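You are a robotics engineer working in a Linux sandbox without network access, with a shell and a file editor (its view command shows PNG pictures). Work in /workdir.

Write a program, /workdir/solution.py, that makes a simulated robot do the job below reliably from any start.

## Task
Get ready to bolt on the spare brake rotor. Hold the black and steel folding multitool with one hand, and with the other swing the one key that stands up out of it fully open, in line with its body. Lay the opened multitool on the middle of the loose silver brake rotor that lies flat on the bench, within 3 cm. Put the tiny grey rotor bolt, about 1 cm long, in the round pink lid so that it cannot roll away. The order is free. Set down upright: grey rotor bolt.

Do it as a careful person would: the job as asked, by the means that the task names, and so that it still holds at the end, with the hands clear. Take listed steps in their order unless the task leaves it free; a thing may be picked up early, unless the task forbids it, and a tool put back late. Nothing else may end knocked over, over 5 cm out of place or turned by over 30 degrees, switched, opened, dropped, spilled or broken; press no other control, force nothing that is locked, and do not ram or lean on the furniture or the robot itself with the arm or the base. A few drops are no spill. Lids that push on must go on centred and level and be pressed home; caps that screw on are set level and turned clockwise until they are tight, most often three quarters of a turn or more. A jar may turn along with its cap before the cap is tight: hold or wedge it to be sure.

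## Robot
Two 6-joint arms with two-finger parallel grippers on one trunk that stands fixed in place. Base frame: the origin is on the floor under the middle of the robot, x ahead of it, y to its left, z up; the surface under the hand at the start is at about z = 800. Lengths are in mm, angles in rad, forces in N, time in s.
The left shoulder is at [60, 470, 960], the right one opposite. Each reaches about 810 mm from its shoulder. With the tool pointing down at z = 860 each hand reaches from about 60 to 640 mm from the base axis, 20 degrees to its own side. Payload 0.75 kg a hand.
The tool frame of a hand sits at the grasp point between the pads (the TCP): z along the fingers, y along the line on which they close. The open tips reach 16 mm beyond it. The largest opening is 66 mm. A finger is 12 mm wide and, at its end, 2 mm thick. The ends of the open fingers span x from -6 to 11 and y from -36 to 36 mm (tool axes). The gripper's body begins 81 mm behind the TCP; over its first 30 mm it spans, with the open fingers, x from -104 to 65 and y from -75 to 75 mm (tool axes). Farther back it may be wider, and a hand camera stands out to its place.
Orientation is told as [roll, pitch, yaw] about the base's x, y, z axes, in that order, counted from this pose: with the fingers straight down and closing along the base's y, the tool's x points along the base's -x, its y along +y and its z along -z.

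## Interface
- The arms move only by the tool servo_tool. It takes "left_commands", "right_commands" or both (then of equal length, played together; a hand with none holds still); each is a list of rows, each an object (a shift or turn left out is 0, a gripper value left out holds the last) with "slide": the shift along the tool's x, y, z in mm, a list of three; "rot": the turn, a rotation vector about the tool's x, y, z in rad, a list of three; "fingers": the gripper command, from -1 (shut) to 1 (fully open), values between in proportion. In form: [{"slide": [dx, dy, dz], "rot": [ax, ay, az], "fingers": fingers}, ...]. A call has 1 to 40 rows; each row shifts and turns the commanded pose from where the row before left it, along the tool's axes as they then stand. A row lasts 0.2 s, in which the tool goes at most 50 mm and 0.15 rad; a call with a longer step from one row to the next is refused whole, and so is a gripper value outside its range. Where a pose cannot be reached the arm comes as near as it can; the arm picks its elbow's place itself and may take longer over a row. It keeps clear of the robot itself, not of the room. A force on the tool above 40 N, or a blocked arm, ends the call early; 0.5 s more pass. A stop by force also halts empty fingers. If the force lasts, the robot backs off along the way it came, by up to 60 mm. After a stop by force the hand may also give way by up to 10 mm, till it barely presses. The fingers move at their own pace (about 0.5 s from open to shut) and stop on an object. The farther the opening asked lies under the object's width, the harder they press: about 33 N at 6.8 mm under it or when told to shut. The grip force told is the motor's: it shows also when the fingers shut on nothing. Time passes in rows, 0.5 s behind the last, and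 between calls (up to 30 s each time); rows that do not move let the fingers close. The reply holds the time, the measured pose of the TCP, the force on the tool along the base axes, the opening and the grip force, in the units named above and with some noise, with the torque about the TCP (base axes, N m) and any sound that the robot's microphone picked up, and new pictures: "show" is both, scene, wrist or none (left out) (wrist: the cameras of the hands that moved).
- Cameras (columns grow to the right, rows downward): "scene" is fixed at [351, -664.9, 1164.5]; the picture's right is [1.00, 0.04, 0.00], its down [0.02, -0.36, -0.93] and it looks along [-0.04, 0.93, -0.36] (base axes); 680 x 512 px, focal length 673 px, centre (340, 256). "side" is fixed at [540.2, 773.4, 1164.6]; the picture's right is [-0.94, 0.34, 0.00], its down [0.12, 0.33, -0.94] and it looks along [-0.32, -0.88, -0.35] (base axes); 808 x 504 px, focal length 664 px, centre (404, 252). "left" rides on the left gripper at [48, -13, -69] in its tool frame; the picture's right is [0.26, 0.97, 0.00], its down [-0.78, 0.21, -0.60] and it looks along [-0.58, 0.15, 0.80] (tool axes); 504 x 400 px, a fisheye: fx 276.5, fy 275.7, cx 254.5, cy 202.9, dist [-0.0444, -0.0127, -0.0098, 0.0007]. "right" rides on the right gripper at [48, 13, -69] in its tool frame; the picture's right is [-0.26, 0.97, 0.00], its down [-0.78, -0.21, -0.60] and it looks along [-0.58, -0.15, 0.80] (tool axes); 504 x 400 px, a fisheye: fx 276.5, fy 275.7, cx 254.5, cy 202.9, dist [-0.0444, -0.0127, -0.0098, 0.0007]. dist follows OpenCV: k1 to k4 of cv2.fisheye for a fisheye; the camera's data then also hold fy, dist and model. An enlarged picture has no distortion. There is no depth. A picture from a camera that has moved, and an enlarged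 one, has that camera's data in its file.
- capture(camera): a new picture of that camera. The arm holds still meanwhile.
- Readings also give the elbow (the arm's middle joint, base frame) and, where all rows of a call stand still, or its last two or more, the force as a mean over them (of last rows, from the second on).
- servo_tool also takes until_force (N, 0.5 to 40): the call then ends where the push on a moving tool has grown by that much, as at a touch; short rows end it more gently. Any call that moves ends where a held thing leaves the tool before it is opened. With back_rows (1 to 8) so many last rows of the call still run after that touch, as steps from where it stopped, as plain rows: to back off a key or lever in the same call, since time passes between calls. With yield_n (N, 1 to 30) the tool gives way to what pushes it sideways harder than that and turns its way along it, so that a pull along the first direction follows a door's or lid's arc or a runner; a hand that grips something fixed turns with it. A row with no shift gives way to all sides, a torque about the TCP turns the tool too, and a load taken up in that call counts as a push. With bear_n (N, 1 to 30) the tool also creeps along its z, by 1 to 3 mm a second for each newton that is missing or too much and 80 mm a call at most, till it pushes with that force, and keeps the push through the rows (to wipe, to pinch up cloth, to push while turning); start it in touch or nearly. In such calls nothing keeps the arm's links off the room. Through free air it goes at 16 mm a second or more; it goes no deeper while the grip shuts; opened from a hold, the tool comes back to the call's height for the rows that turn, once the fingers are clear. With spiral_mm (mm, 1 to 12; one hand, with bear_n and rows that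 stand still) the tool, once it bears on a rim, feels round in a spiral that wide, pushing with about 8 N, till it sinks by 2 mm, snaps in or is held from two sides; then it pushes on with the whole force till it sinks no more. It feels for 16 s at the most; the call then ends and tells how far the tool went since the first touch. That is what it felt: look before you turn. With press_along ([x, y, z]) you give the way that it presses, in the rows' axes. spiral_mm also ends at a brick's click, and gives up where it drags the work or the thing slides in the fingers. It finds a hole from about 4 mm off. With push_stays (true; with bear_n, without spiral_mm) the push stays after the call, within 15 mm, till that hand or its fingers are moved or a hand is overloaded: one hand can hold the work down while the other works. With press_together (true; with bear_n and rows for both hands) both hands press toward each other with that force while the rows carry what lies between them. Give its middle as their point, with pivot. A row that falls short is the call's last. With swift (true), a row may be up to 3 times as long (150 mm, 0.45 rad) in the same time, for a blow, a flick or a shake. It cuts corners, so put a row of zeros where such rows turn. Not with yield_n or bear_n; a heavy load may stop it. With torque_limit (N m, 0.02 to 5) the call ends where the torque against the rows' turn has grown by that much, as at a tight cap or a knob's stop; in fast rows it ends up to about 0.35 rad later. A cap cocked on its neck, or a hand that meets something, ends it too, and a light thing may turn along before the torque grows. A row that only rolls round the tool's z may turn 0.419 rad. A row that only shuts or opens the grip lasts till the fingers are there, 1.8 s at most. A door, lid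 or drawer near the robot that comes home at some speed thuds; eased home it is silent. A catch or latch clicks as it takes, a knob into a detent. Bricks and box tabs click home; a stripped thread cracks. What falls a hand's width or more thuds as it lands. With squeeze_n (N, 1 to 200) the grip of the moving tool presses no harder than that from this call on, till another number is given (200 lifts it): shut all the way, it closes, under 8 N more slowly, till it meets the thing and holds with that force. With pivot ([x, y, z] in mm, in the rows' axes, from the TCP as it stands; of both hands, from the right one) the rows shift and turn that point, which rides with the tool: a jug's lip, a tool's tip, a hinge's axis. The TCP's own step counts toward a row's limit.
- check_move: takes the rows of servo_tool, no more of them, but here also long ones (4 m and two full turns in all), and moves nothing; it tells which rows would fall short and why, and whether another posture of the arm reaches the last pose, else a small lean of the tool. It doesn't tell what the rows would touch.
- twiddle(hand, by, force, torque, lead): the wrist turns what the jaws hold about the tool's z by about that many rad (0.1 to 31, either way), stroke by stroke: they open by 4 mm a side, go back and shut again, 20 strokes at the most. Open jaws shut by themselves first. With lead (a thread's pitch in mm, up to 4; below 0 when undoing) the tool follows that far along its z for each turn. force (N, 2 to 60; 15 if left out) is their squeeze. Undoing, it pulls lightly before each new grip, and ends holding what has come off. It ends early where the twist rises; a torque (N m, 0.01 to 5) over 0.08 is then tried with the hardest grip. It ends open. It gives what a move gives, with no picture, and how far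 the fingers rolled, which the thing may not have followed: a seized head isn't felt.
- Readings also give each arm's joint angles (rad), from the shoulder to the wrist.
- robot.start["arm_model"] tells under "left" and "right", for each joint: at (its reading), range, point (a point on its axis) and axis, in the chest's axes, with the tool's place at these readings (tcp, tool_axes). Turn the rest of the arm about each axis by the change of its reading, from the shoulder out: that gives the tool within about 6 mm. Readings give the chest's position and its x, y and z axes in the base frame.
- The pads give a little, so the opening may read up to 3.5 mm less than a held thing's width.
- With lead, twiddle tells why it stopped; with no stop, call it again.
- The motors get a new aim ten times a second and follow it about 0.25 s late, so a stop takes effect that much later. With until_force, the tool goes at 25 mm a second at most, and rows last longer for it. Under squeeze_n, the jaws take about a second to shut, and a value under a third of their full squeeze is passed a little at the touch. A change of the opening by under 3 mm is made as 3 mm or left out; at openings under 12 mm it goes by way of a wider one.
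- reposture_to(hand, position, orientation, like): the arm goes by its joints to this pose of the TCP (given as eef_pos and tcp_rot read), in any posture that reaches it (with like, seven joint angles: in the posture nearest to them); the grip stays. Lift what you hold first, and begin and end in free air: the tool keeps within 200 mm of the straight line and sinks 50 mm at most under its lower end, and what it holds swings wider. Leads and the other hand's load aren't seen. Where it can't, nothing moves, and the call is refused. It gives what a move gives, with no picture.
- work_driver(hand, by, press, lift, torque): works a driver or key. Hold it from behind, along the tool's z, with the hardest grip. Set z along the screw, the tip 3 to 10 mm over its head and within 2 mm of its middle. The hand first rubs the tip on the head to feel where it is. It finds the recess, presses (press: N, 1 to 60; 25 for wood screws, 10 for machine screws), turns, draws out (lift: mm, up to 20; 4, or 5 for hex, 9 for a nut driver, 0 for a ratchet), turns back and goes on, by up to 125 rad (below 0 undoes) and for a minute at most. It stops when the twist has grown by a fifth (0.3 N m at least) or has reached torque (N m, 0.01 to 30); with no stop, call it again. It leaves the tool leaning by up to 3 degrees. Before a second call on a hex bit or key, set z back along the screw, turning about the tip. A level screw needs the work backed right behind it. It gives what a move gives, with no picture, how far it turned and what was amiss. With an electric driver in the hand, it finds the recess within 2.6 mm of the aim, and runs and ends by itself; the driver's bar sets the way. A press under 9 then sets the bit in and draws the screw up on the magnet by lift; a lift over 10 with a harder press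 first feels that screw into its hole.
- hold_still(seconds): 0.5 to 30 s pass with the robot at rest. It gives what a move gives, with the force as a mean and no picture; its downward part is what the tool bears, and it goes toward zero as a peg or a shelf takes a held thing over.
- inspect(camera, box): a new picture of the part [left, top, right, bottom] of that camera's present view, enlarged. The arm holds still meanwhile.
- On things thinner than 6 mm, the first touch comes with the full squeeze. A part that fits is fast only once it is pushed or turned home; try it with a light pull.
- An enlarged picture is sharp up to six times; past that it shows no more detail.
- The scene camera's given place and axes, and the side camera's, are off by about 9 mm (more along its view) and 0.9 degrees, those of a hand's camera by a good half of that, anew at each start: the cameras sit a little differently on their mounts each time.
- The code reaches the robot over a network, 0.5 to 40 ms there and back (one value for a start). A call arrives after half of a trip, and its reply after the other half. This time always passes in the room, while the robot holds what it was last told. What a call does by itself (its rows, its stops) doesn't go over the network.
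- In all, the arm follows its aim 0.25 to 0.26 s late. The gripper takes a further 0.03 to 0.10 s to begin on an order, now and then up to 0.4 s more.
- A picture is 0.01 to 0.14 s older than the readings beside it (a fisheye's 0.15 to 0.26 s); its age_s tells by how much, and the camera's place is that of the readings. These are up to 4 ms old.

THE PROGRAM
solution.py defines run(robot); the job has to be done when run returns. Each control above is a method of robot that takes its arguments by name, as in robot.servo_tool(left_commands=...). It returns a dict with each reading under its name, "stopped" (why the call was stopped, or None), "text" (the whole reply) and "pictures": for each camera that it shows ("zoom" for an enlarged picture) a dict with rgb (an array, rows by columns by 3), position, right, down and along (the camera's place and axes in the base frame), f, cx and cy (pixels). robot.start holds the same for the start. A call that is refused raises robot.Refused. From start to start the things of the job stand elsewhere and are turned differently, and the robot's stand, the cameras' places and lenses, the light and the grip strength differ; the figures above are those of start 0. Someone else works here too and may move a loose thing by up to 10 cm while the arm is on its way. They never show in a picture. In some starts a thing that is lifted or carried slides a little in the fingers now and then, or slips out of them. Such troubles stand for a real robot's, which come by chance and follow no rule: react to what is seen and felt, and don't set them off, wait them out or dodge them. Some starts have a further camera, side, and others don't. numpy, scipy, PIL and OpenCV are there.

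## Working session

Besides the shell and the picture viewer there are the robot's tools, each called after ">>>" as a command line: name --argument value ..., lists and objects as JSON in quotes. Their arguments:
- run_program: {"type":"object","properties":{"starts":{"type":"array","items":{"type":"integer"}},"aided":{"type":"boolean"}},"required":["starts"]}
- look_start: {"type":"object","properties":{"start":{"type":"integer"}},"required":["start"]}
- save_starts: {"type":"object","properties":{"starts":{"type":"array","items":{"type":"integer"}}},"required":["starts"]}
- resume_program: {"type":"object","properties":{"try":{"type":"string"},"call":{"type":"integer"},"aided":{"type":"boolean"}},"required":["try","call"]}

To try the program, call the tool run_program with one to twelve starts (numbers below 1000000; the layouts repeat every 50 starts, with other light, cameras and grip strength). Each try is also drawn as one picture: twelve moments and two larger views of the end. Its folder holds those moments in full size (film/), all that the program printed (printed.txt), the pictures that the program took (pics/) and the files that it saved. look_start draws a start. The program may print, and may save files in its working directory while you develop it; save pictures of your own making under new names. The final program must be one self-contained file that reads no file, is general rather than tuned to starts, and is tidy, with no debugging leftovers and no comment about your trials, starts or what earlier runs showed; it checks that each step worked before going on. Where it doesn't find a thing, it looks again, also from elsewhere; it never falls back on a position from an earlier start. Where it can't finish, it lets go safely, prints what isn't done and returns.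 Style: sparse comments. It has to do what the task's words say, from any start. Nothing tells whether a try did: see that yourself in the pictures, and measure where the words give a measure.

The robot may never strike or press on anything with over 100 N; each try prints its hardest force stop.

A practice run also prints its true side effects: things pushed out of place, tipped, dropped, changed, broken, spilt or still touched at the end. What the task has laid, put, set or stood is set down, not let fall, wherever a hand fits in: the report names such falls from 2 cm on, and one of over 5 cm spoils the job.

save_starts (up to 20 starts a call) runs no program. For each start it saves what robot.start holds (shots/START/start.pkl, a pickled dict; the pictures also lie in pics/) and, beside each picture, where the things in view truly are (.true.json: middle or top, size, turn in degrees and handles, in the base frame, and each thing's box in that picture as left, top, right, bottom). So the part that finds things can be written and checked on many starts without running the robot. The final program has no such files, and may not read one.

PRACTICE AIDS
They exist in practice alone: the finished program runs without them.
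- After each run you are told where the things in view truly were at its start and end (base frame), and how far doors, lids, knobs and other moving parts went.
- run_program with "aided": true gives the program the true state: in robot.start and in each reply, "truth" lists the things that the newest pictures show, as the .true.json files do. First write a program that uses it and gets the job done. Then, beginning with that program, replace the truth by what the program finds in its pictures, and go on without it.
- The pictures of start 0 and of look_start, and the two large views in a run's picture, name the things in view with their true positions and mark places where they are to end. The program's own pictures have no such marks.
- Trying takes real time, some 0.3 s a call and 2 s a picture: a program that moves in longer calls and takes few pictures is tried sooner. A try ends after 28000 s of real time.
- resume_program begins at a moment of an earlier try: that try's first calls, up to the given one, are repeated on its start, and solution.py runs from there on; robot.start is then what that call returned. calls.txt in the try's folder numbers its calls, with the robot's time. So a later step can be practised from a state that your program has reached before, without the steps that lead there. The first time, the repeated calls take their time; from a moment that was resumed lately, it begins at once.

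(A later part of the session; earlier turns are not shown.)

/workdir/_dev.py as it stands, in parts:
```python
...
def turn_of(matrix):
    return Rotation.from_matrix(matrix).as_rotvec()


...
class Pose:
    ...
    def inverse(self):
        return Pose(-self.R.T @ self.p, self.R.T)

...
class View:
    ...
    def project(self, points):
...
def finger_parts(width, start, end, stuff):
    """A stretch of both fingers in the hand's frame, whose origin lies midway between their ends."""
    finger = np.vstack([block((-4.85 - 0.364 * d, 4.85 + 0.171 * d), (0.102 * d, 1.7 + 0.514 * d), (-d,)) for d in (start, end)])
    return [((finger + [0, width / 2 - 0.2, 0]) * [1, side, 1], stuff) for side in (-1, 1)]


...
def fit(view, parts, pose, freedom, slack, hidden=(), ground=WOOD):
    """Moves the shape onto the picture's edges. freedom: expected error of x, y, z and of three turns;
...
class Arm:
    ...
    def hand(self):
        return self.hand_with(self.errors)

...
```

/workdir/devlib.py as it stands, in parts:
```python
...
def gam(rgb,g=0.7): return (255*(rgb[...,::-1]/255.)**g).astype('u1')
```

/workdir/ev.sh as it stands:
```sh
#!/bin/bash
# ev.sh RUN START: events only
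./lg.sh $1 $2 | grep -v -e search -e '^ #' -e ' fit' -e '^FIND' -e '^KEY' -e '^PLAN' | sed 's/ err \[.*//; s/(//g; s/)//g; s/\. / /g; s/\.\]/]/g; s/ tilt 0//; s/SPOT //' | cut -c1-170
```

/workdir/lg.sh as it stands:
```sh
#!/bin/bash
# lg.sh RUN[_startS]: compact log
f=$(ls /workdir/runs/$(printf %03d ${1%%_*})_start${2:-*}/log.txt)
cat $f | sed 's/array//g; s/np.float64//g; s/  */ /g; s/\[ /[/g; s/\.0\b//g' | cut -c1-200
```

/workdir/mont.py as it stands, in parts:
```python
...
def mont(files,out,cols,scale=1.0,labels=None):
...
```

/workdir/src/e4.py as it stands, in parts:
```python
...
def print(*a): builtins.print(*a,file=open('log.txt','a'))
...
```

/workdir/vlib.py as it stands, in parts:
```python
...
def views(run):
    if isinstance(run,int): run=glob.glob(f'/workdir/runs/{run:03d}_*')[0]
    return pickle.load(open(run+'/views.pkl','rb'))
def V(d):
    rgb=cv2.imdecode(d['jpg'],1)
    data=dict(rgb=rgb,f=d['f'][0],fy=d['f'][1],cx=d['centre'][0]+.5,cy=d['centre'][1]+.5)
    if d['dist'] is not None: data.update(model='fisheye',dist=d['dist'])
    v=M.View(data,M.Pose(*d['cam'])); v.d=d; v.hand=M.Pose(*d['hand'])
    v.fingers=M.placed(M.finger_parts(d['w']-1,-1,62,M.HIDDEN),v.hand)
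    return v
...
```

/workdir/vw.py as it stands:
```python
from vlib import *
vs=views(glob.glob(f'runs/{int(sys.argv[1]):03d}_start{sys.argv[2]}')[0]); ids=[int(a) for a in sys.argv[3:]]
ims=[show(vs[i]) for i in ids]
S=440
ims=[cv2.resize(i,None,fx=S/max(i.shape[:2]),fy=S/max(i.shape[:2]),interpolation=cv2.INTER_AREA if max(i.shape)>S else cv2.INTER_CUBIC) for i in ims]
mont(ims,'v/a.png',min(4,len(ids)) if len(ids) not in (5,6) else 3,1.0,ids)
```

View /workdir/v/a.png

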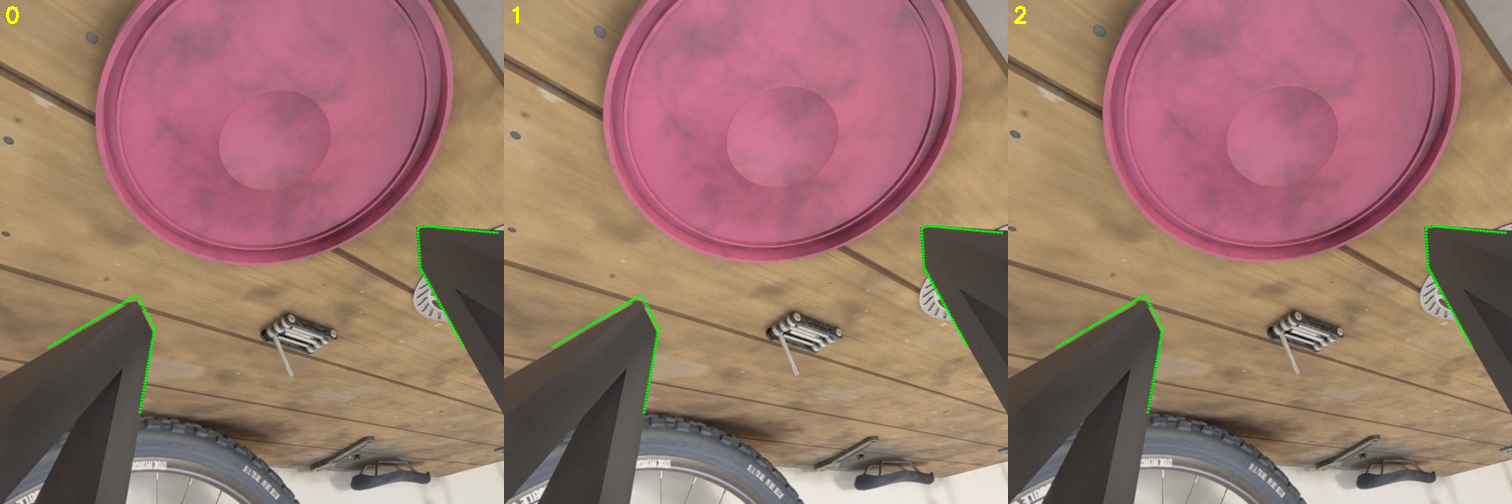

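```bash
cd /workdir && cat > t15.py <<'E'
from vlib import *
np.set_printoptions(precision=2,suppress=True,linewidth=200)
for run in sorted(glob.glob('runs/02[34]_*')):
    vs=views(run); seen=set()
    for d in vs:
        if d['fits'] and d['fits'][0][0]=='fingers' and d['arm'] not in seen:
            seen.add(d['arm']); v=V(d); hand=v.hand
            parts=M.finger_parts(d['w'],0,24,M.BLACK)+M.finger_parts(d['w'],22,60,M.HIDDEN)
            out=[]
            for fr in (.002,.012):
                fits=[M.fit(v,parts,hand@M.Pose([x,y,0]),[8,8,8,fr,fr,fr],30) for x,y in ((0,0),(6,6),(6,-6),(-6,6),(-6,-6))]
                p,s=max(fits,key=lambda f:f[1]); c=hand.inverse()@p
                out.append(f'{s:.2f} {c.p} {np.degrees(M.turn_of(c.R))}')
            print(run[5:],d['arm'][0],*out,sep=' | ')
E
python3 t15.py
```

```text
023_start1 | r | 0.80 [-1.67 -2.42 -6.64] [-0.    0.01 -0.  ] | 0.78 [-1.61 -2.43 -6.7 ] [-0.12  0.14 -0.07]
023_start35 | r | 0.89 [-0.62  6.34  0.2 ] [-0.02 -0.    0.03] | 0.92 [-0.7   6.4   0.31] [-0.09 -0.26  0.16]
023_start35 | l | 0.89 [-5.24  1.88 -3.12] [-0.01 -0.    0.03] | 0.84 [-5.25  1.98 -3.43] [-0.01 -0.14  0.29]
023_start39 | r | 0.96 [-4.26  4.44  7.46] [-0.01 -0.    0.01] | 0.95 [-4.27  4.46  7.51] [-0.03 -0.01  0.05]
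023_start39 | l | 0.97 [-0.36  0.76 -9.45] [ 0.03  0.   -0.05] | 0.96 [-0.35  0.74 -9.46] [ 0.14  0.01 -0.07]
023_start40 | r | 0.84 [-4.97 -8.59 -0.37] [ 0.01  0.   -0.02] | 0.84 [-4.99 -8.63 -0.33] [ 0.03  0.12 -0.1 ]
023_start40 | l | 0.93 [ 1.04 -0.1   0.76] [ 0.02 -0.01 -0.03] | 0.93 [ 0.99 -0.12  0.78] [ 0.08 -0.23 -0.1 ]
023_start49 | r | 0.68 [ 0.66  6.58 -7.47] [-0.02 -0.    0.04] | 0.77 [ 0.76  6.62 -7.51] [-0.17 -0.15  0.23]
023_start49 | l | 0.71 [ 3.94 -2.64 -2.67] [-0.03  0.    0.06] | 0.86 [ 3.81 -2.51 -2.54] [-0.19 -0.24  0.32]
023_start8 | r | 0.68 [ 1.35 -0.02 -5.72] [-0.03  0.    0.04] | 0.94 [ 1.27  0.18 -5.04] [-0.32 -0.34  0.42]
023_start8 | l | 0.78 [ 0.73 -0.81 -0.83] [ 0.03  0.01 -0.06] | 0.85 [ 0.83 -0.88 -0.85] [ 0.17 -0.04 -0.27]
024_start1 | r | 0.81 [-1.68 -2.41 -6.64] [-0.    0.01 -0.  ] | 0.81 [-1.6  -2.43 -6.7 ] [-0.13  0.21 -0.08]
024_start1 | l | 0.94 [-2.57  4.66  1.45] [ 0.02 -0.01 -0.03] | 0.96 [-2.59  4.6   1.49] [ 0.17 -0.24 -0.12]
024_start15 | r | 0.67 [ 1.3  -0.57  1.47] [-0.02 -0.01  0.04] | 0.66 [ 1.25 -0.53  1.57] [ 0.02 -0.14  0.14]
024_start28 | r | 0.52 [-3.15  3.29  5.04] [ 0.02  0.   -0.03] | 0.85 [-3.25  3.14  4.01] [ 0.69 -0.25 -0.62]
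024_start28 | l | 0.70 [ 0.95 -2.37 -3.2 ] [-0.01 -0.    0.01] | 0.98 [ 1.14 -2.06 -2.57] [-0.11 -0.01  0.67]
024_start30 | r | 0.84 [-4.7   2.08  6.77] [-0.01  0.    0.02] | 0.89 [-4.79  2.16  7.11] [-0.12  0.03  0.1 ]
024_start30 | l | 0.82 [ 3.9  -1.46 -0.29] [ 0.03 -0.   -0.06] | 0.95 [ 3.86 -1.58  0.03] [ 0.11 -0.28 -0.33]
024_start34 | r | 0.80 [ 1.23 -1.21  1.61] [-0.02 -0.    0.03] | 0.82 [ 1.27 -1.21  1.57] [-0.16 -0.04  0.02]
024_start34 | l | 0.97 [ 4.14 -2.02 -4.06] [-0.02 -0.01  0.03] | 0.97 [ 4.06 -2.   -4.06] [-0.09 -0.28  0.08]
024_start4 | r | 0.81 [-6.48 -2.9   0.47] [ 0.03  0.   -0.04] | 0.82 [-6.55 -2.97  0.6 ] [ 0.1   0.11 -0.15]
024_start4 | l | 0.94 [-5.19 -1.97 -1.03] [-0.04 -0.    0.07] | 0.93 [-5.22 -1.92 -1.01] [-0.09 -0.1   0.16]
024_start40 | r | 0.82 [-4.98 -8.59 -0.41] [ 0.02  0.   -0.03] | 0.83 [-5.02 -8.63 -0.34] [ 0.11  0.05 -0.09]
024_start40 | l | 0.94 [ 1.02 -0.09  0.77] [ 0.02 -0.   -0.04] | 0.93 [ 1.   -0.12  0.78] [ 0.04 -0.12 -0.1 ]
024_start45 | r | 0.72 [ 4.69 -1.69 -5.47] [-0.03  0.    0.05] | 0.83 [ 4.75 -1.66 -5.39] [-0.15 -0.15  0.23]
024_start45 | l | 0.86 [ 3.05 -0.37 -6.08] [-0.01 -0.    0.02] | 0.93 [ 3.17 -0.25 -5.97] [ 0.06 -0.12  0.37]
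024_start47 | r | 0.95 [ 5.75  1.22 -4.81] [-0.03 -0.01  0.06] | 0.95 [ 5.74  1.24 -4.77] [-0.11 -0.2   0.14]
024_start47 | l | 0.94 [0.56 6.29 3.74] [ 0.02  0.   -0.03] | 0.93 [0.58 6.28 3.74] [ 0.11  0.01 -0.02]
024_start48 | r | 0.65 [ 3.78  0.67 -4.6 ] [ 0.04 -0.01 -0.05] | 0.88 [ 3.56  0.57 -4.74] [ 0.32 -0.18 -0.41]
024_start48 | l | 0.90 [-2.27  1.01 -1.19] [-0.01 -0.01  0.01] | 0.91 [-2.33  0.99 -1.14] [-0.19 -0.28 -0.1 ]
024_start6 | r | 0.82 [ 1.5   3.75 -6.98] [ 0.   -0.01  0.  ] | 0.81 [ 1.47  3.75 -6.96] [ 0.05 -0.13  0.03]
024_start6 | l | 0.96 [ -5.87 -10.07   0.12] [-0.04  0.01  0.07] | 0.96 [-5.82 -9.99  0.09] [-0.05  0.17  0.31]
024_start7 | r | 0.94 [-1.77  1.1   7.57] [-0.03 -0.01  0.05] | 0.97 [-1.87  1.15  7.68] [-0.06 -0.47  0.2 ]
024_start7 | l | 0.82 [-7.63  0.52 11.05] [-0. -0.  0.] | 0.82 [-7.65  0.53 11.03] [ 0.01 -0.05  0.04]
```

```bash
cd /workdir && ./ev.sh 24 34 | sed -n '/^TAKE/,$p' | head -75
```

```text
TAKE #42 t59 right bolt [551.8 -367.4 808.6] 
CARRY #43 t61 right [401.5 -72.5 806 ]
 HELD v16 [0.79] change [-0.1 -0.1 0.3] [0.6 -2.7 0.2] [0.6 -0 -4.9] at [401.9 -77.2 828.2] 39 0.6 true [386, -71, 823] yaw 144 tilt 1
 right pink lid [417.4, -58.1, 800 ], 0, 0 true [401, -53, 806] yaw 101
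CARRY #48 t69 right [404.2 -73.3 806 ]
 HELD v19 [0.76] change [0.1 -0.1 0.1] [0.6 -2.6 -0.2] [0.6 -0 -4.9] at [405.9 -75.6 831.9] 39 0.4 true [391, -69, 827] yaw 144 tilt 1
 right pink lid [417 , -58.2, 800 ], 0, 0 true [401, -53, 806] yaw 101
PUT_DOWN #52 t70 right [403.8 -73.4 806 ]
 -> bolt_step None
BOLT_STEP #62 t82
 right pink lid [415.3, -56.1, 800 ], 0, 0 true [401, -53, 806] yaw 101
 right bolt [403.7, -71.9, 810.6], -2, 0 true [390, -69, 807] yaw 144
 -> bolt_step True
MULTITOOL_STEP #68 t89
 right multitool [590.1, -139.7, 807 ], -90, 0 true [576, -134, 807] yaw -90 key 70
 right multitool [590.2, -142.2, 807 ], -90, 0 true [576, -134, 807] yaw -90 key 70
 key v29 70 clarity 0.77 body yaw -90 true [576, -134, 807] yaw -90 key 70
SHIFT #76 t98 [590.2 -142.2 807 ]
 -> plan_shift ['right', [4, 3.14, 0.44], [540., -20., 807], -90]
 right multitool [590 , -142.7, 807 ], -90, 0 true [576, -134, 807] yaw -90 key 70
 right multitool [589.9, -142.9, 807 ], -90, 0 true [576, -134, 807] yaw -90 key 70
 right multitool [590.3, -143.5, 807 ], -90, 0 true [576, -134, 807] yaw -90 key 70
TAKE #87 t119 right multitool [590.3 -143.5 807 ] 
CARRY #88 t121 right [540 -23.9 805.4]
 HELD v34 [0.68] change [-1.5 0.6 1 ] [0.7 -0.1 -0.4] [-4.2 -0 0.2] at [542.5 -19.8 833.8] -90 1 true [527, -10, 836] yaw -90 tilt 1 key 70
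PUT_DOWN #93 t129 right [540 -23.9 805.4]
 -> multitool_step None
MULTITOOL_STEP #104 t143
 left brake rotor [529.5, 195.2, 800 ], 1, 0 true [532, 200, 801] yaw 77
 left brake rotor [528., 200., 800], 1, 0 true [532, 200, 801] yaw 77
 left brake rotor [530.5, 199.7, 800 ], 0, 0 true [532, 200, 801] yaw 77
 left brake rotor [528.4, 200.5, 800 ], 0, 0 true [532, 200, 801] yaw 77
 left multitool [524.9, -13.4, 807 ], -89, 0 true [526, -11, 807] yaw -86 key 70
 left multitool [523.3, -12.4, 807 ], -87, 0 true [526, -11, 807] yaw -86 key 70
 key v44 70 clarity 0.83 body yaw -87 true [526, -11, 807] yaw -86 key 70
SHIFT #125 t180 [523.3 -12.4 807 ]
 -> plan_shift ['right', [4, 3.14, 0.82], [540., -20., 807], -90]
 right multitool [542.2, -17.1, 807 ], -87, 0 true [526, -11, 807] yaw -86 key 70
 right multitool [542.7, -19 , 807 ], -87, 0 true [526, -11, 807] yaw -86 key 70
 right multitool [543.2, -18.6, 807 ], -87, 0 true [526, -11, 807] yaw -86 key 70
TAKE #147 t216 right multitool [543.2 -18.6 807 ] 
CARRY #148 t219 right [540 -23 807.8]
 HELD v49 [0.48] change [-0.6 0.5 2.4] [0.8 3.1 0.2] [-1.4 0 2.8] at [536.5 -22.7 804.9] -90 1.9 true [520, -14, 808] yaw -89 tilt 1 key 70
PUT_DOWN #153 t226 right [540 -23 807.8]
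 -> multitool_step None
MULTITOOL_STEP #166 t242
 right multitool [538.4, -17.6, 807 ], -89, 0 true [523, -11, 807] yaw -89 key 70
 right multitool [537.9, -18.1, 807 ], -89, 0 true [523, -11, 807] yaw -89 key 70
 key v54 71 clarity 0.87 body yaw -89 true [523, -11, 807] yaw -89 key 70
SHIFT #179 t259 [537.9 -18.1 807 ]
 -> plan_shift ['left', [-12, 0, 0.82], [540., -20., 807], -90]
 left multitool [521., -11., 807], -89, 0 true [523, -11, 807] yaw -89 key 70
 left multitool [520.7, -11 , 807 ], -89, 0 true [523, -11, 807] yaw -89 key 70
 left multitool [520.6, -10.7, 807 ], -89, 0 true [523, -11, 807] yaw -89 key 70
TAKE #189 t281 left multitool [520.6 -10.7 807 ] 
CARRY #190 t284 left [540 -8.2 806 ]
 HELD v59 [0.64] change [0.5 -0.2 0.3] [0.4 0.1 -0.6] [-8.7 0 8 ] at [540.1 -19.1 827.4] -90 0.4 true [543, -19, 827] yaw -91 key 70
PUT_DOWN #195 t290 left [540 -8.2 806 ]
 -> multitool_step None
MULTITOOL_STEP #201 t298
 right multitool [558.9, -28.2, 807 ], -95, 0 true [543, -22, 807] yaw -95 key 69.9
 right multitool [558.2, -29.3, 807 ], -94, 0 true [543, -22, 807] yaw -95 key 69.9
 key v64 70 clarity 0.81 body yaw -94 true [543, -22, 807] yaw -95 key 69.9
SHIFT #212 t318 [558.2 -29.3 807 ]
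 -> plan_shift ['left', [-12, 0.35, 0.82], [540., -20., 807], -90]
 left multitool [541.5, -21.3, 807 ], -95, 0 true [543, -22, 807] yaw -95 key 69.9
 left multitool [540.8, -21.2, 807 ], -95, 0 true [543, -22, 807] yaw -95 key 69.9
 left multitool [540.4, -21.7, 807 ], -95, 0 true [543, -22, 807] yaw -95 key 69.9
TAKE #234 t352 left multitool [540.4 -21.7 807 ] 
CARRY #235 t355 left [539.9 -7.5 804.1]
 HELD v69 [0.64] change [5.1 0.5 0.3] [-0 0.4 2.3] [-14.4 0.4 10.7] at [539.2 -24 825.8] -88 0.7 true [542, -25, 826] yaw -88 key 69.9
PUT_DOWN #239 t360 left [540.1 -2.4 803.7]
 -> multitool_step None
RECOVER #244 t367
```

```bash
cd /workdir && ./lg.sh 24 48 | grep -B4 TROUBLE | cut -c1-210; echo ======; ./lg.sh 24 47 | grep -B4 TROUBLE | cut -c1-210
```

```text
 #87 r t121 n7 at [465. -145.4 805. ] err [-0.4 0.3 -0.3] F [-1 0 0] w 38.2
CARRY #87 t121 right [480. -3.8 805. ]
 TEXT ['stopped in row 8 (right hand): the held thing left the tool; the commanded pose is now the measured one']
 #88 r t123 n8 at [464.4 -145.3 824.5] err [0.8 0.5 1.3] F [3 1 1] w 0.5
TROUBLE the right arm stopped in row 8 (right hand): the held thing left the tool; the commanded pose is now the measured one
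--
 search v59 multitool r30 0.1s [0.13, 0.05, 0, 0]
 search v59 multitool r30 0.1s [0.13, 0, 0, 0]
 search v59 multitool r30 0.1s [0.12, 0.06, 0, 0]
 SPOT right multitool None true [486, 4, 807] yaw -89 tilt 0 key 69.8 err [0.4 1. 0.4 0.1 -1.6] 1 lag [0 4 -16 25 -10 7]
TROUBLE the multitool is no longer where it was
--
 search v70 multitool r30 0.1s [0.14, 0.06, 0, 0]
 search v70 multitool r30 0.1s [0.14, 0, 0, 0]
 search v70 multitool r30 0.1s [0.13, 0.07, 0, 0]
 SPOT right multitool None true [487, 3, 807] yaw -89 tilt 0 key 69.8 err [0.4 1. 0.4 0.1 -1.6] 1 lag [-1 6 -13 24 -10 7]
TROUBLE the multitool is no longer where it was
======
 search v10 bolt r30 0.1s [0.27, 0.09, 0.07, 0.06]
 search v10 bolt r12 0.0s [0]
 fit v11 bolt 0.15 by [0.8 -1.2 0. ] to [494.2 -169.6 804.7] yaw 49 tilt 75.9 []
 SPOT right bolt None true [515, -280, 803] yaw 161 tilt 74 err [0.1 -0.1 1.8 -1. 1.5] -0.8 lag [-5 0 -10 21 -6 5]
TROUBLE the bolt is no longer where it was
--
 search v59 multitool r30 0.1s [0.2, 0, 0, 0]
 search v59 multitool r30 0.1s [0.22, 0.01, 0, 0]
 search v59 multitool r30 0.1s [0.19, 0, 0, 0]
 SPOT right multitool None true [421, 41, 807] yaw -90 tilt 0 key 70 err [0.1 -0.1 1.8 -1.1 1.7] -0.9 lag [-3 4 -13 13 -6 5]
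TROUBLE the multitool is no longer where it was
--
 search v70 multitool r30 0.1s [0.18, 0, 0, 0]
 search v70 multitool r30 0.1s [0.18, 0, 0, 0]
 search v70 multitool r30 0.1s [0.17, 0, 0, 0]
 SPOT right multitool None true [423, 41, 807] yaw -91 tilt 0 key 70 err [0.1 -0.1 1.8 -1.1 1.7] -0.9 lag [-3 4 -13 16 -4 8]
TROUBLE the multitool is no longer where it was
--
 search v81 multitool r30 0.1s [0.19, 0, 0, 0]
 search v81 multitool r30 0.1s [0.18, 0, 0, 0]
 search v81 multitool r30 0.1s [0.17, 0, 0, 0]
 SPOT right multitool None true [423, 40, 807] yaw -91 tilt 0 key 70 err [0.1 -0.1 1.8 -1.1 1.7] -0.9 lag [-3 5 -12 16 -6 2]
TROUBLE the multitool is no longer where it was
```

```bash
cd /workdir && python3 - <<'E'
from vlib import *
ims=[]
for s,i in ((48,59),(48,70),(47,59),(47,70)):
    d=views(f'runs/024_start{s}')[i]; v=V(d); im=gam(v.rgb).copy()
    c=d['searches'][0][1]; px=v.project(c); cv2.circle(im,tuple(int(x) for x in px),4,(0,255,0),-1)
    t=d['truth']['folding multitool']['centre']; px=v.project(np.array(t,float)); cv2.circle(im,tuple(int(x) for x in px),4,(255,0,0),-1)
    print(s,i,c,t,v.hand.p,im.shape)
    ims.append(cv2.resize(im,None,fx=500/im.shape[1],fy=500/im.shape[1]))
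mont(ims,'v/a.png',4,1.0,['48a','48b','47a','47b'])
E
./ev.sh 24 47 | grep -B9 -m2 "TROUBLE the multitool" | head -24
```

```text
48 59 [493.32   6.77 800.  ] [486.0, 4.0, 807.0] [469.24 -49.17 877.33] (400, 504, 3)
48 70 [493.67   7.19 800.  ] [487.0, 3.0, 807.0] [469.63 -49.23 875.53] (400, 504, 3)
47 59 [420.3   40.02 800.  ] [421.0, 41.0, 807.0] [393.17 -15.03 875.9 ] (400, 504, 3)
47 70 [421.23  40.24 800.  ] [423.0, 41.0, 807.0] [395.41 -13.48 877.83] (400, 504, 3)
 left multitool [420.7, 40.8, 807 ], -90, 0 true [421, 41, 807] yaw -90 key 70
 key v53 70 clarity 0.97 body yaw -90 true [421, 41, 807] yaw -90 key 70
 left brake rotor [325 , 175.3, 800 ], 0, 0 true [325, 176, 801] yaw 19
 left multitool [420.7, 40.7, 807 ], -90, 0 true [421, 41, 807] yaw -90 key 70
 left multitool [420.3, 40.8, 807 ], -90, 0 true [421, 41, 807] yaw -90 key 70
 left multitool [420.3, 40 , 807 ], -90, 0 true [421, 41, 807] yaw -90 key 70
TAKE #165 t253 left multitool [420.3 40 807 ] 
SWING_KEY #166 t256
 right multitool None true [421, 41, 807] yaw -90 key 70
TROUBLE the multitool is no longer where it was
--
 left multitool [420.3, 41 , 807 ], -91, 0 true [421, 41, 807] yaw -90 key 70
 key v64 71 clarity 0.97 body yaw -91 true [421, 41, 807] yaw -90 key 70
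 left brake rotor [324.8, 175.3, 800 ], 0, 0 true [325, 176, 801] yaw 19
 left multitool [420.4, 41 , 807 ], -91, 0 true [421, 41, 807] yaw -90 key 70
 left multitool [420.6, 41 , 807 ], -90, 0 true [421, 41, 807] yaw -90 key 70
 left multitool [421.2, 40.2, 807 ], -90, 0 true [421, 41, 807] yaw -90 key 70
TAKE #195 t316 left multitool [421.2 40.2 807 ] 
SWING_KEY #196 t318
 right multitool None true [423, 41, 807] yaw -91 key 70
TROUBLE the multitool is no longer where it was
```

View /workdir/v/a.png

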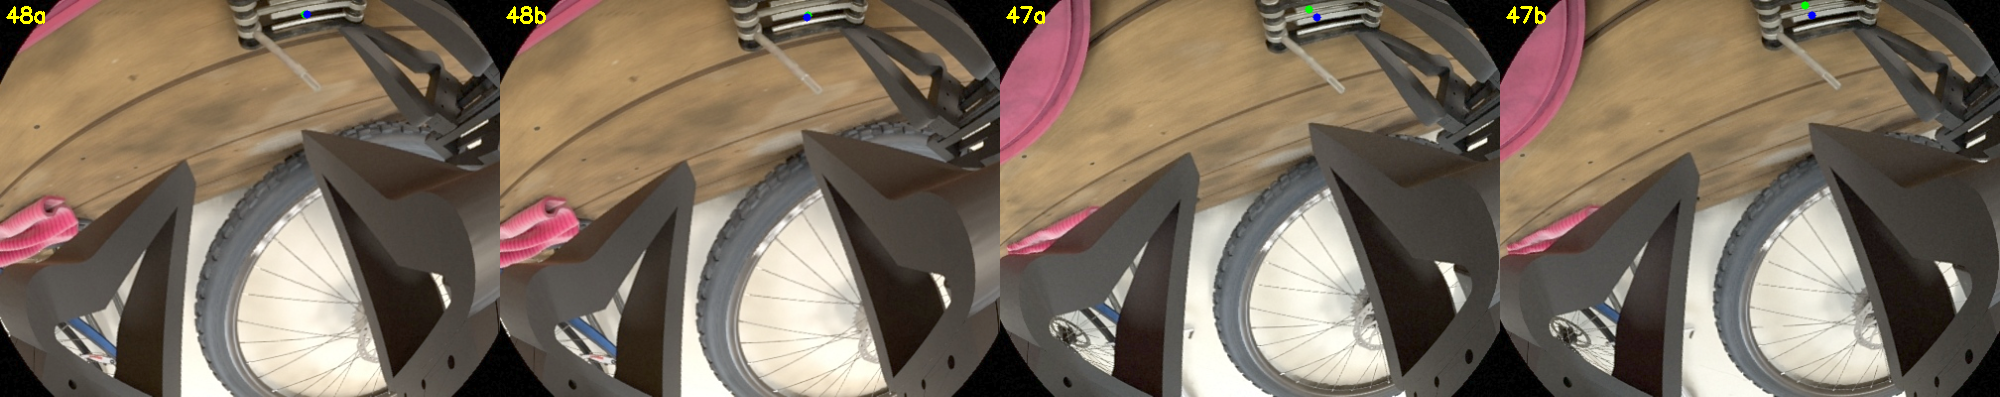

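```bash
cd /workdir && ./ev.sh 24 30 | grep -i -e bolt -e TROUBLE -e HELD -e "MULTITOOL_STEP" -e FEEL -e PUT | head -64 | cut -c1-150; echo =====; ./ev.sh 24 7 | grep -e STEP -e plan -e TROUBLE -e HELD | grep -v "STEP aim" | cut -c1-150
```

```text
BOLT_STEP #0 t0
 right bolt [312.5, -164.7, 808.6], -2, 0 true [315, -169, 805] yaw 68
 -> plan_bolt [0.88, 0.09]
 right bolt [311.9, -165.6, 808.6], -4, 0 true [315, -169, 805] yaw 68
 -> plan_bolt [0.88, 0.09]
 right bolt [311.9, -165.9, 808.6], -4, 0 true [315, -169, 805] yaw 68
 right bolt [311.7, -166.3, 808.6], -5, 0 true [315, -169, 805] yaw 68
FEEL_FLOOR #26 t37 [312.3 -165.6 800.4] 800
 right bolt [311.2, -166.4, 808.6], -3, 0 true [315, -169, 805] yaw 68
TAKE #47 t59 right bolt [311.2 -166.4 808.6] 
 HELD v16 [0.67] change [0.3 0.3 -1 ] [1.6 -0.5 0.5] [0.7 0 -3.8] at [320.7 -23.1 829.9] 6 0.3 true [325, -26, 826] yaw 77 tilt 1
 HELD v19 [0.64] change [0.3 0.3 -1 ] [1.4 -0.5 -0.2] [0.7 0 -3.8] at [318.9 -22.1 829.6] 7 0.2 true [323, -25, 826] yaw 77 tilt 1
PUT_DOWN #57 t68 right [319.6 -21 806.9]
 -> bolt_step None
BOLT_STEP #69 t83
 right bolt [323.1, -31.6, 806.7], -92, 74 true [327, -33, 805] yaw -10 tilt 74
 -> plan_bolt [1.53, 0.66]
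 right bolt [323.1, -35.9, 806.7], -94, 74 true [327, -33, 805] yaw -10 tilt 74
 -> plan_bolt [1.5, 0.66]
 right bolt [323 , -36 , 806.7], -91, 74 true [327, -33, 805] yaw -10 tilt 74
 right bolt [322.9, -35.6, 806.7], -88, 74 true [327, -33, 805] yaw -10 tilt 74
FEEL_FLOOR #88 t104 [323.1 -32.4 805 ] 802
 right bolt None true [328, -32, 805] yaw -10 tilt 74
TROUBLE the bolt is no longer where it was
BOLT_STEP #104 t126
 right bolt [324.4, -31.6, 806.7], -94, 74 true [328, -33, 805] yaw -10 tilt 74
 -> plan_bolt [1.5, 0.66]
 right bolt [323.8, -35.9, 806.7], -94, 74 true [328, -33, 805] yaw -10 tilt 74
 -> plan_bolt [1.5, 0.66]
 right bolt [324.1, -34.4, 806.7], -87, 74 true [328, -33, 805] yaw -10 tilt 74
 right bolt None true [328, -33, 805] yaw -10 tilt 74
TROUBLE the bolt is no longer where it was
BOLT_STEP #126 t156
 right bolt [324.3, -30.9, 806.7], -93, 74 true [328, -33, 805] yaw -10 tilt 74
 -> plan_bolt [1.51, 0.66]
 right bolt [324.3, -36.6, 806.7], -94, 74 true [328, -33, 805] yaw -10 tilt 74
 -> plan_bolt [1.49, 0.66]
 right bolt None true [328, -33, 805] yaw -10 tilt 74
TROUBLE the bolt is no longer where it was
MULTITOOL_STEP #145 t184
 HELD v66 [0.66] change [0.4 -0.5 0.4] [-0.1 -0 -0.4] [-10.7 -0 8 ] at [480 1 825] -90 0.6 true [478, 0, 825] yaw -91 key 70
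PUT_DOWN #181 t248 left [480 13.1 804.6]
 -> multitool_step None
MULTITOOL_STEP #194 t264
 HELD v90 [0.74] change [0.4 -0.3 0.6] [-1.4 0.3 0.2] [-18.9 -0 13.9] at [479.9 0.6 806.9] -88 0.2 true [477, -1, 807] yaw -89 key 180
 HELD v91 [0.67] change [1.1 -0.3 0.7] [-0.2 -0.8 0.2] [-18.9 -0 13.9] at [379.5 313.9 835.1] -87 1.5 true [377, 312, 837] yaw -87 tilt 2 key 180
 HELD v94 [0.68] change [1.2 -0.3 0.4] [1 -1.6 -0 ] [-18.9 -0 13.9] at [375.1 318 827.6] -86 0.2 true [373, 317, 830] yaw -86 tilt 1 key 180
PUT_DOWN #292 t403 left [372.5 343.6 806.3]
 -> multitool_step None
MULTITOOL_STEP #304 t418
 -> multitool_step True
BOLT_STEP #315 t435
 right bolt [324.4, -32.5, 806.7], -93, 74 true [328, -33, 805] yaw -10 tilt 74
 -> plan_bolt [1.51, 0.66]
 right bolt [323.1, -39.1, 806.7], -94, 74 true [328, -33, 805] yaw -10 tilt 74
 -> plan_bolt [1.5, 0.66]
 right bolt [323.4, -38.6, 806.7], -88, 74 true [328, -33, 805] yaw -10 tilt 74
 right bolt [323.3, -38.6, 806.7], -88, 74 true [328, -33, 805] yaw -10 tilt 74
FEEL_FLOOR #333 t460 [323.6 -35.3 805 ] 802
 right bolt None true [328, -33, 805] yaw -10 tilt 74
TROUBLE the bolt is no longer where it was
BOLT_STEP #350 t483
 right bolt [323.3, -34.8, 806.7], -94, 74 true [327, -35, 805] yaw -10 tilt 74
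 -> plan_bolt [1.5, 0.66]
=====
BOLT_STEP #0 t0
 -> plan_bolt [0.54, 0.26]
 -> plan_bolt [0.54, 0.26]
 HELD v16 [0.72] change [-0.5 -0.1 -0.3] [1.1 -2.3 -0.7] [1.6 -0 -4.2] at [312.6 -29.5 828.5] 39 0.8 true [307, -27, 826] yaw -137 tilt 1
 HELD v19 [0.73] change [-0.5 -0.1 -0.3] [1.4 -2.3 -0.4] [1.6 -0 -4.2] at [310.9 -32.8 830.9] 39 0.7 true [305, -30, 828] yaw -137 tilt 1
BOLT_STEP #59 t79
MULTITOOL_STEP #65 t86
 -> plan_shift ['right', [4, 3.14, 0.7], [480., 0., 807], -90]
 HELD v34 [0.61] change [-1.1 0.3 -0.4] [0.2 -0.2 -0.3] [-4.9 -0 0.6] at [478.6 0.7 822.1] -89 0.8 true [471, 4, 823] yaw -89 tilt 1 key 70
MULTITOOL_STEP #113 t155
 HELD v63 [0.61] change [0.9 0.1 -0.2] [0.5 -0.1 -0.3] [-17.7 -0 13.1] at [460.8 -11.8 807.3] -91 0.7 true [466, 0, 808] yaw -90 key 180
TROUBLE the left arm stopped in row 11 left hand: the held thing left the tool; the commanded pose is now the measured one
MULTITOOL_STEP #216 t323
 -> plan_shift ['left', [-12, 0, 0.82], [460., 20., 807], -93]
 HELD v76 [0.66] change [0.2 0.2 -0.1] [-0.1 -0.1 -0.3] [-9.9 -0 7.1] at [459.2 22.2 825.2] -93 0.5 true [464, 34, 825] yaw -93 key 172
MULTITOOL_STEP #250 t374
 HELD v96 [0.66] change [1.4 0.9 0.3] [-0.4 -0.2 1.2] [-18.3 0 13.7] at [457.7 20.2 806.8] -93 0.2 true [463, 31, 807] yaw -91 key 180
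 HELD v97 [0.58] change [1 0.8 0.4] [0.4 -0.8 1.1] [-18.3 0 13.7] at [379.8 208.8 831.1] -90 0.8 true [381, 218, 832] yaw -88 tilt 1 key 180
 HELD v100 [0.56] change [0.7 0.8 0.4] [1 -0.9 1.2] [-18.3 0 13.7] at [374.5 212.7 829.9] -90 0.4 true [376, 222, 831] yaw -88 tilt 1 key 180
```

```bash
cd /workdir && ./lg.sh 24 30 | grep -A16 -m1 "^PUT_DOWN" | cut -c1-150; ./lg.sh 24 30 | grep -B4 TROUBLE | grep -e search -e fit | cut -c1-150 | head -14; ./lg.sh 24 30 | grep -B24 -m1 "^TAKE" | cut -c1-110 | grep '#'
```

```text
PUT_DOWN #57 t68 right [319.6 -21. 806.9]
 #58 r t70 n7 at [320.2 -22.2 810.8] err [1. -1.2 2. ] F [-4 -8 -1] w 8.4
 #59 r t71 n3 at [318.2 -19.9 811.2] err [-0.1 1.7 1.7] F [6 12 -1] w 8.4
 #60 r t72 n3 at [319. -21.6 810.8] err [1. 0.2 2. ] F [6 11 -2] w 8.4
 #61 r t73 n3 at [320.6 -20.2 812.8] err [-1.2 -0.5 0.3] F [-4 -6 -2] w 8.4
 #62 r t74 n3 at [322.2 -20.3 812.7] err [-2. -2. -1.1] F [1 0 -2] w 8.4
 #63 r t75 n3 at [321. -20.6 811.9] err [-1.2 -1. -1.9] F [-4 -8 -2] w 8.4
 #64 r t76 n3 at [321.4 -20.2 810.4] err [-1.8 -1.2 -1.9] F [-2 -3 -1] w 8.4
 #65 r t77 n3 at [320. -20.7 808.7] err [-0.6 -0.2 -1.8] F [-6 -10 -2] w 8.4
 #66 r t78 n3 at [319.9 -20. 807.2] err [-1.2 0.2 -1.7] F [0 0 -1] w 8.4
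 #67 r t80 n3 at [320.2 -20.3 807.8] err [-1.2 -0.1 -3.8] F [-4 -7 0] w 8.4
 #68 r t81 n3 at [320.5 -20.1 809.8] err [-0.5 -0.3 -2. ] F [-6 -10 -2] w 8.4
 #69 r t83 n4 at [319.6 -21. 808.8] err [0.8 0.1 -1.1] F [1 2 1] w 24.2
 -> bolt_step None
BOLT_STEP #69 t83
FIND #69 t83 right pink lid
 #70 r t85 n7 at [315.7 -27.1 887.8] err [0.9 0. 2.1] F [4 7 -2] w 24.2
 search v31 bolt r8 0.0s [0.39]
 fit v32 bolt 0.44 by [0.6 3.5 -2.7] to [325.3 -30.3 804. ] yaw -98 tilt 80.6 []
 fit v33 bolt 0.45 by [0.6 4.4 -2.8] to [325.3 -30.1 803.9] yaw -90 tilt 80.1 []
 search v41 bolt r8 0.0s [0.47]
 fit v42 bolt 0.34 by [1.1 4.2 -2.7] to [324. -33.2 804. ] yaw -83 tilt 78.3 []
 fit v43 bolt 0.46 by [0.6 3.4 -2.5] to [324.2 -33.4 804.2] yaw -87 tilt 76 []
 search v49 bolt r12 0.0s [0.52]
 fit v50 bolt 0.31 by [0.4 3.5 -2.1] to [324. -34.3 804.6] yaw -95 tilt 81.6 []
 fit v51 bolt 0.30 by [0.5 3.2 -2.1] to [324.2 -34.1 804.6] yaw -92 tilt 78.8 []
 search v112 bolt r8 0.0s [0.35]
 fit v113 bolt 0.42 by [0.5 3.7 -2.8] to [324.5 -35.5 803.9] yaw -90 tilt 79.9 []
 fit v114 bolt 0.43 by [0.6 4. -2.9] to [324.5 -35.2 803.8] yaw -92 tilt 80.3 []
 search v124 bolt r8 0.0s [0.38]
 fit v125 bolt 0.42 by [0.7 3.6 -2.4] to [323.6 -36.5 804.3] yaw -94 tilt 79.8 []
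FEEL_FLOOR #26 t37 [312.3 -165.6 800.4] 800
 #27 r t40 n8 at [312.8 -166. 805.7] err [0.1 -0.6 0.7] F [-3 -6 -2] w 26
 #28 r t41 n3 at [312.9 -164.8 805.5] err [-1. -0. -0.5] F [-5 -6 -2] w 26
 #29 r t42 n3 at [311.4 -163.6 804.1] err [-1. 2. -0.6] F [-3 -2 -1] w 26
 #30 r t43 n3 at [311.9 -164.4 802.8] err [-0.7 1.1 -0.8] F [-2 -2 -2] w 26
 #31 r t44 n3 at [312.1 -164.3 801.2] err [-0.9 1. -0.7] F [-5 -5 0] w 26
 #32 r t45 n3 at [312.8 -164. 800.7] err [-1.7 0.6 -1.6] F [-2 -4 -2] w 26
 #33 r t46 n3 at [312.5 -162.8 800.4] err [-2.5 1.5 -2.8] F [-6 -7 0] w 26.2
 #34 r t47 n3 at [313.2 -162.5 800.5] err [-3.3 1.2 -4.3] F [-1 1 5] w 26
 #35 r t48 n3 at [313.5 -161.8 800.9] err [-0.8 0.2 -0.3] F [-4 -6 0] w 26
 #38 r t50 n5 at [310.4 -165.9 803.1] err [0.9 0.9 0.9] F [-1 0 -4] w 26
 #39 r t51 n2 at [310.6 -165.7 803.3] err [0.6 0.9 0.8] F [-2 -2 -2] w 26
 #40 r t52 n2 at [311. -165.1 803.9] err [-0.2 1. 0.2] F [-4 -3 -3] w 26
 #41 r t53 n2 at [311.3 -165.1 804.1] err [-0.5 0.7 0.1] F [-4 -1 -2] w 26
 #42 r t54 n2 at [312.7 -165.5 804.2] err [-0.9 -0.6 0. ] F [-3 -2 -2] w 26
 #43 r t55 n2 at [312.9 -165.4 804.3] err [-1.1 -0.7 -0.1] F [-3 -3 -2] w 26
 #44 r t56 n2 at [313. -165.4 804.4] err [-1.2 -0.7 -0.2] F [1 1 0] w 26
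 #45 r t56 n2 at [313. -165.3 804.5] err [-1.3 -0.7 -0.3] F [1 1 -1] w 26
 #46 r t58 n3 at [310.5 -164.5 804.6] err [-0.4 1.8 -0.4] F [-2 -2 -3] w 26
 #47 r t59 n2 at [311.9 -165.6 804.9] err [-0.5 -0. -0.7] F [-3 -1 -3] w 26
TAKE #47 t59 right bolt [311.2 -166.4 808.6] 
```

```bash
cd /workdir && python3 vw.py 24 30 23 25 27 29 30 33 43 51; ./lg.sh 24 30 | grep -e 'v2[2-9] ' -e 'v3[01] ' | cut -c1-130
```

```text
 search v22 pink lid r35 0.0s [0.91, 0, 0, 0]
 search v22 pink lid r35 0.0s [0.91, 0, 0, 0]
 search v22 pink lid r35 0.0s [0.89, 0, 0, 0]
 fit v22 pink lid 0.99 by [-5.6 -4.6 4.2] to [330.5 -1.4 800.2] yaw -0 tilt 1.2 []
 search v23 bolt r35 0.1s [0.68, 0.08, 0.08, 0.08]
 fit v24 bolt 0.43 by [-0.4 -0.2 -0.7] to [323.2 -31.4 806. ] yaw -93 tilt 76.6 []
 search v25 bolt r20 0.0s [0.54, 0.08, 0.04, 0.04]
 search v25 bolt r12 0.0s [0.54]
 fit v26 bolt 0.41 by [0.8 1.2 -1.5] to [323.3 -34. 805.2] yaw -93 tilt 71.9 []
 search v27 bolt r30 0.1s [0.53, 0.08, 0.08, 0.06]
 search v27 bolt r12 0.0s [0.53]
 fit v28 bolt 0.37 by [0.4 1.2 -2. ] to [323.4 -32.9 804.7] yaw -91 tilt 73.4 []
 search v29 bolt r8 0.0s [0.51, 0, 0, 0]
 search v29 bolt r8 0.0s [0.51]
 fit v30 bolt 0.41 by [0.7 3.7 -2.4] to [323.7 -31.1 804.3] yaw -89 tilt 80.7 []
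 search v31 bolt r8 0.0s [0.39, 0.01, 0, 0]
 search v31 bolt r8 0.0s [0.39]
```

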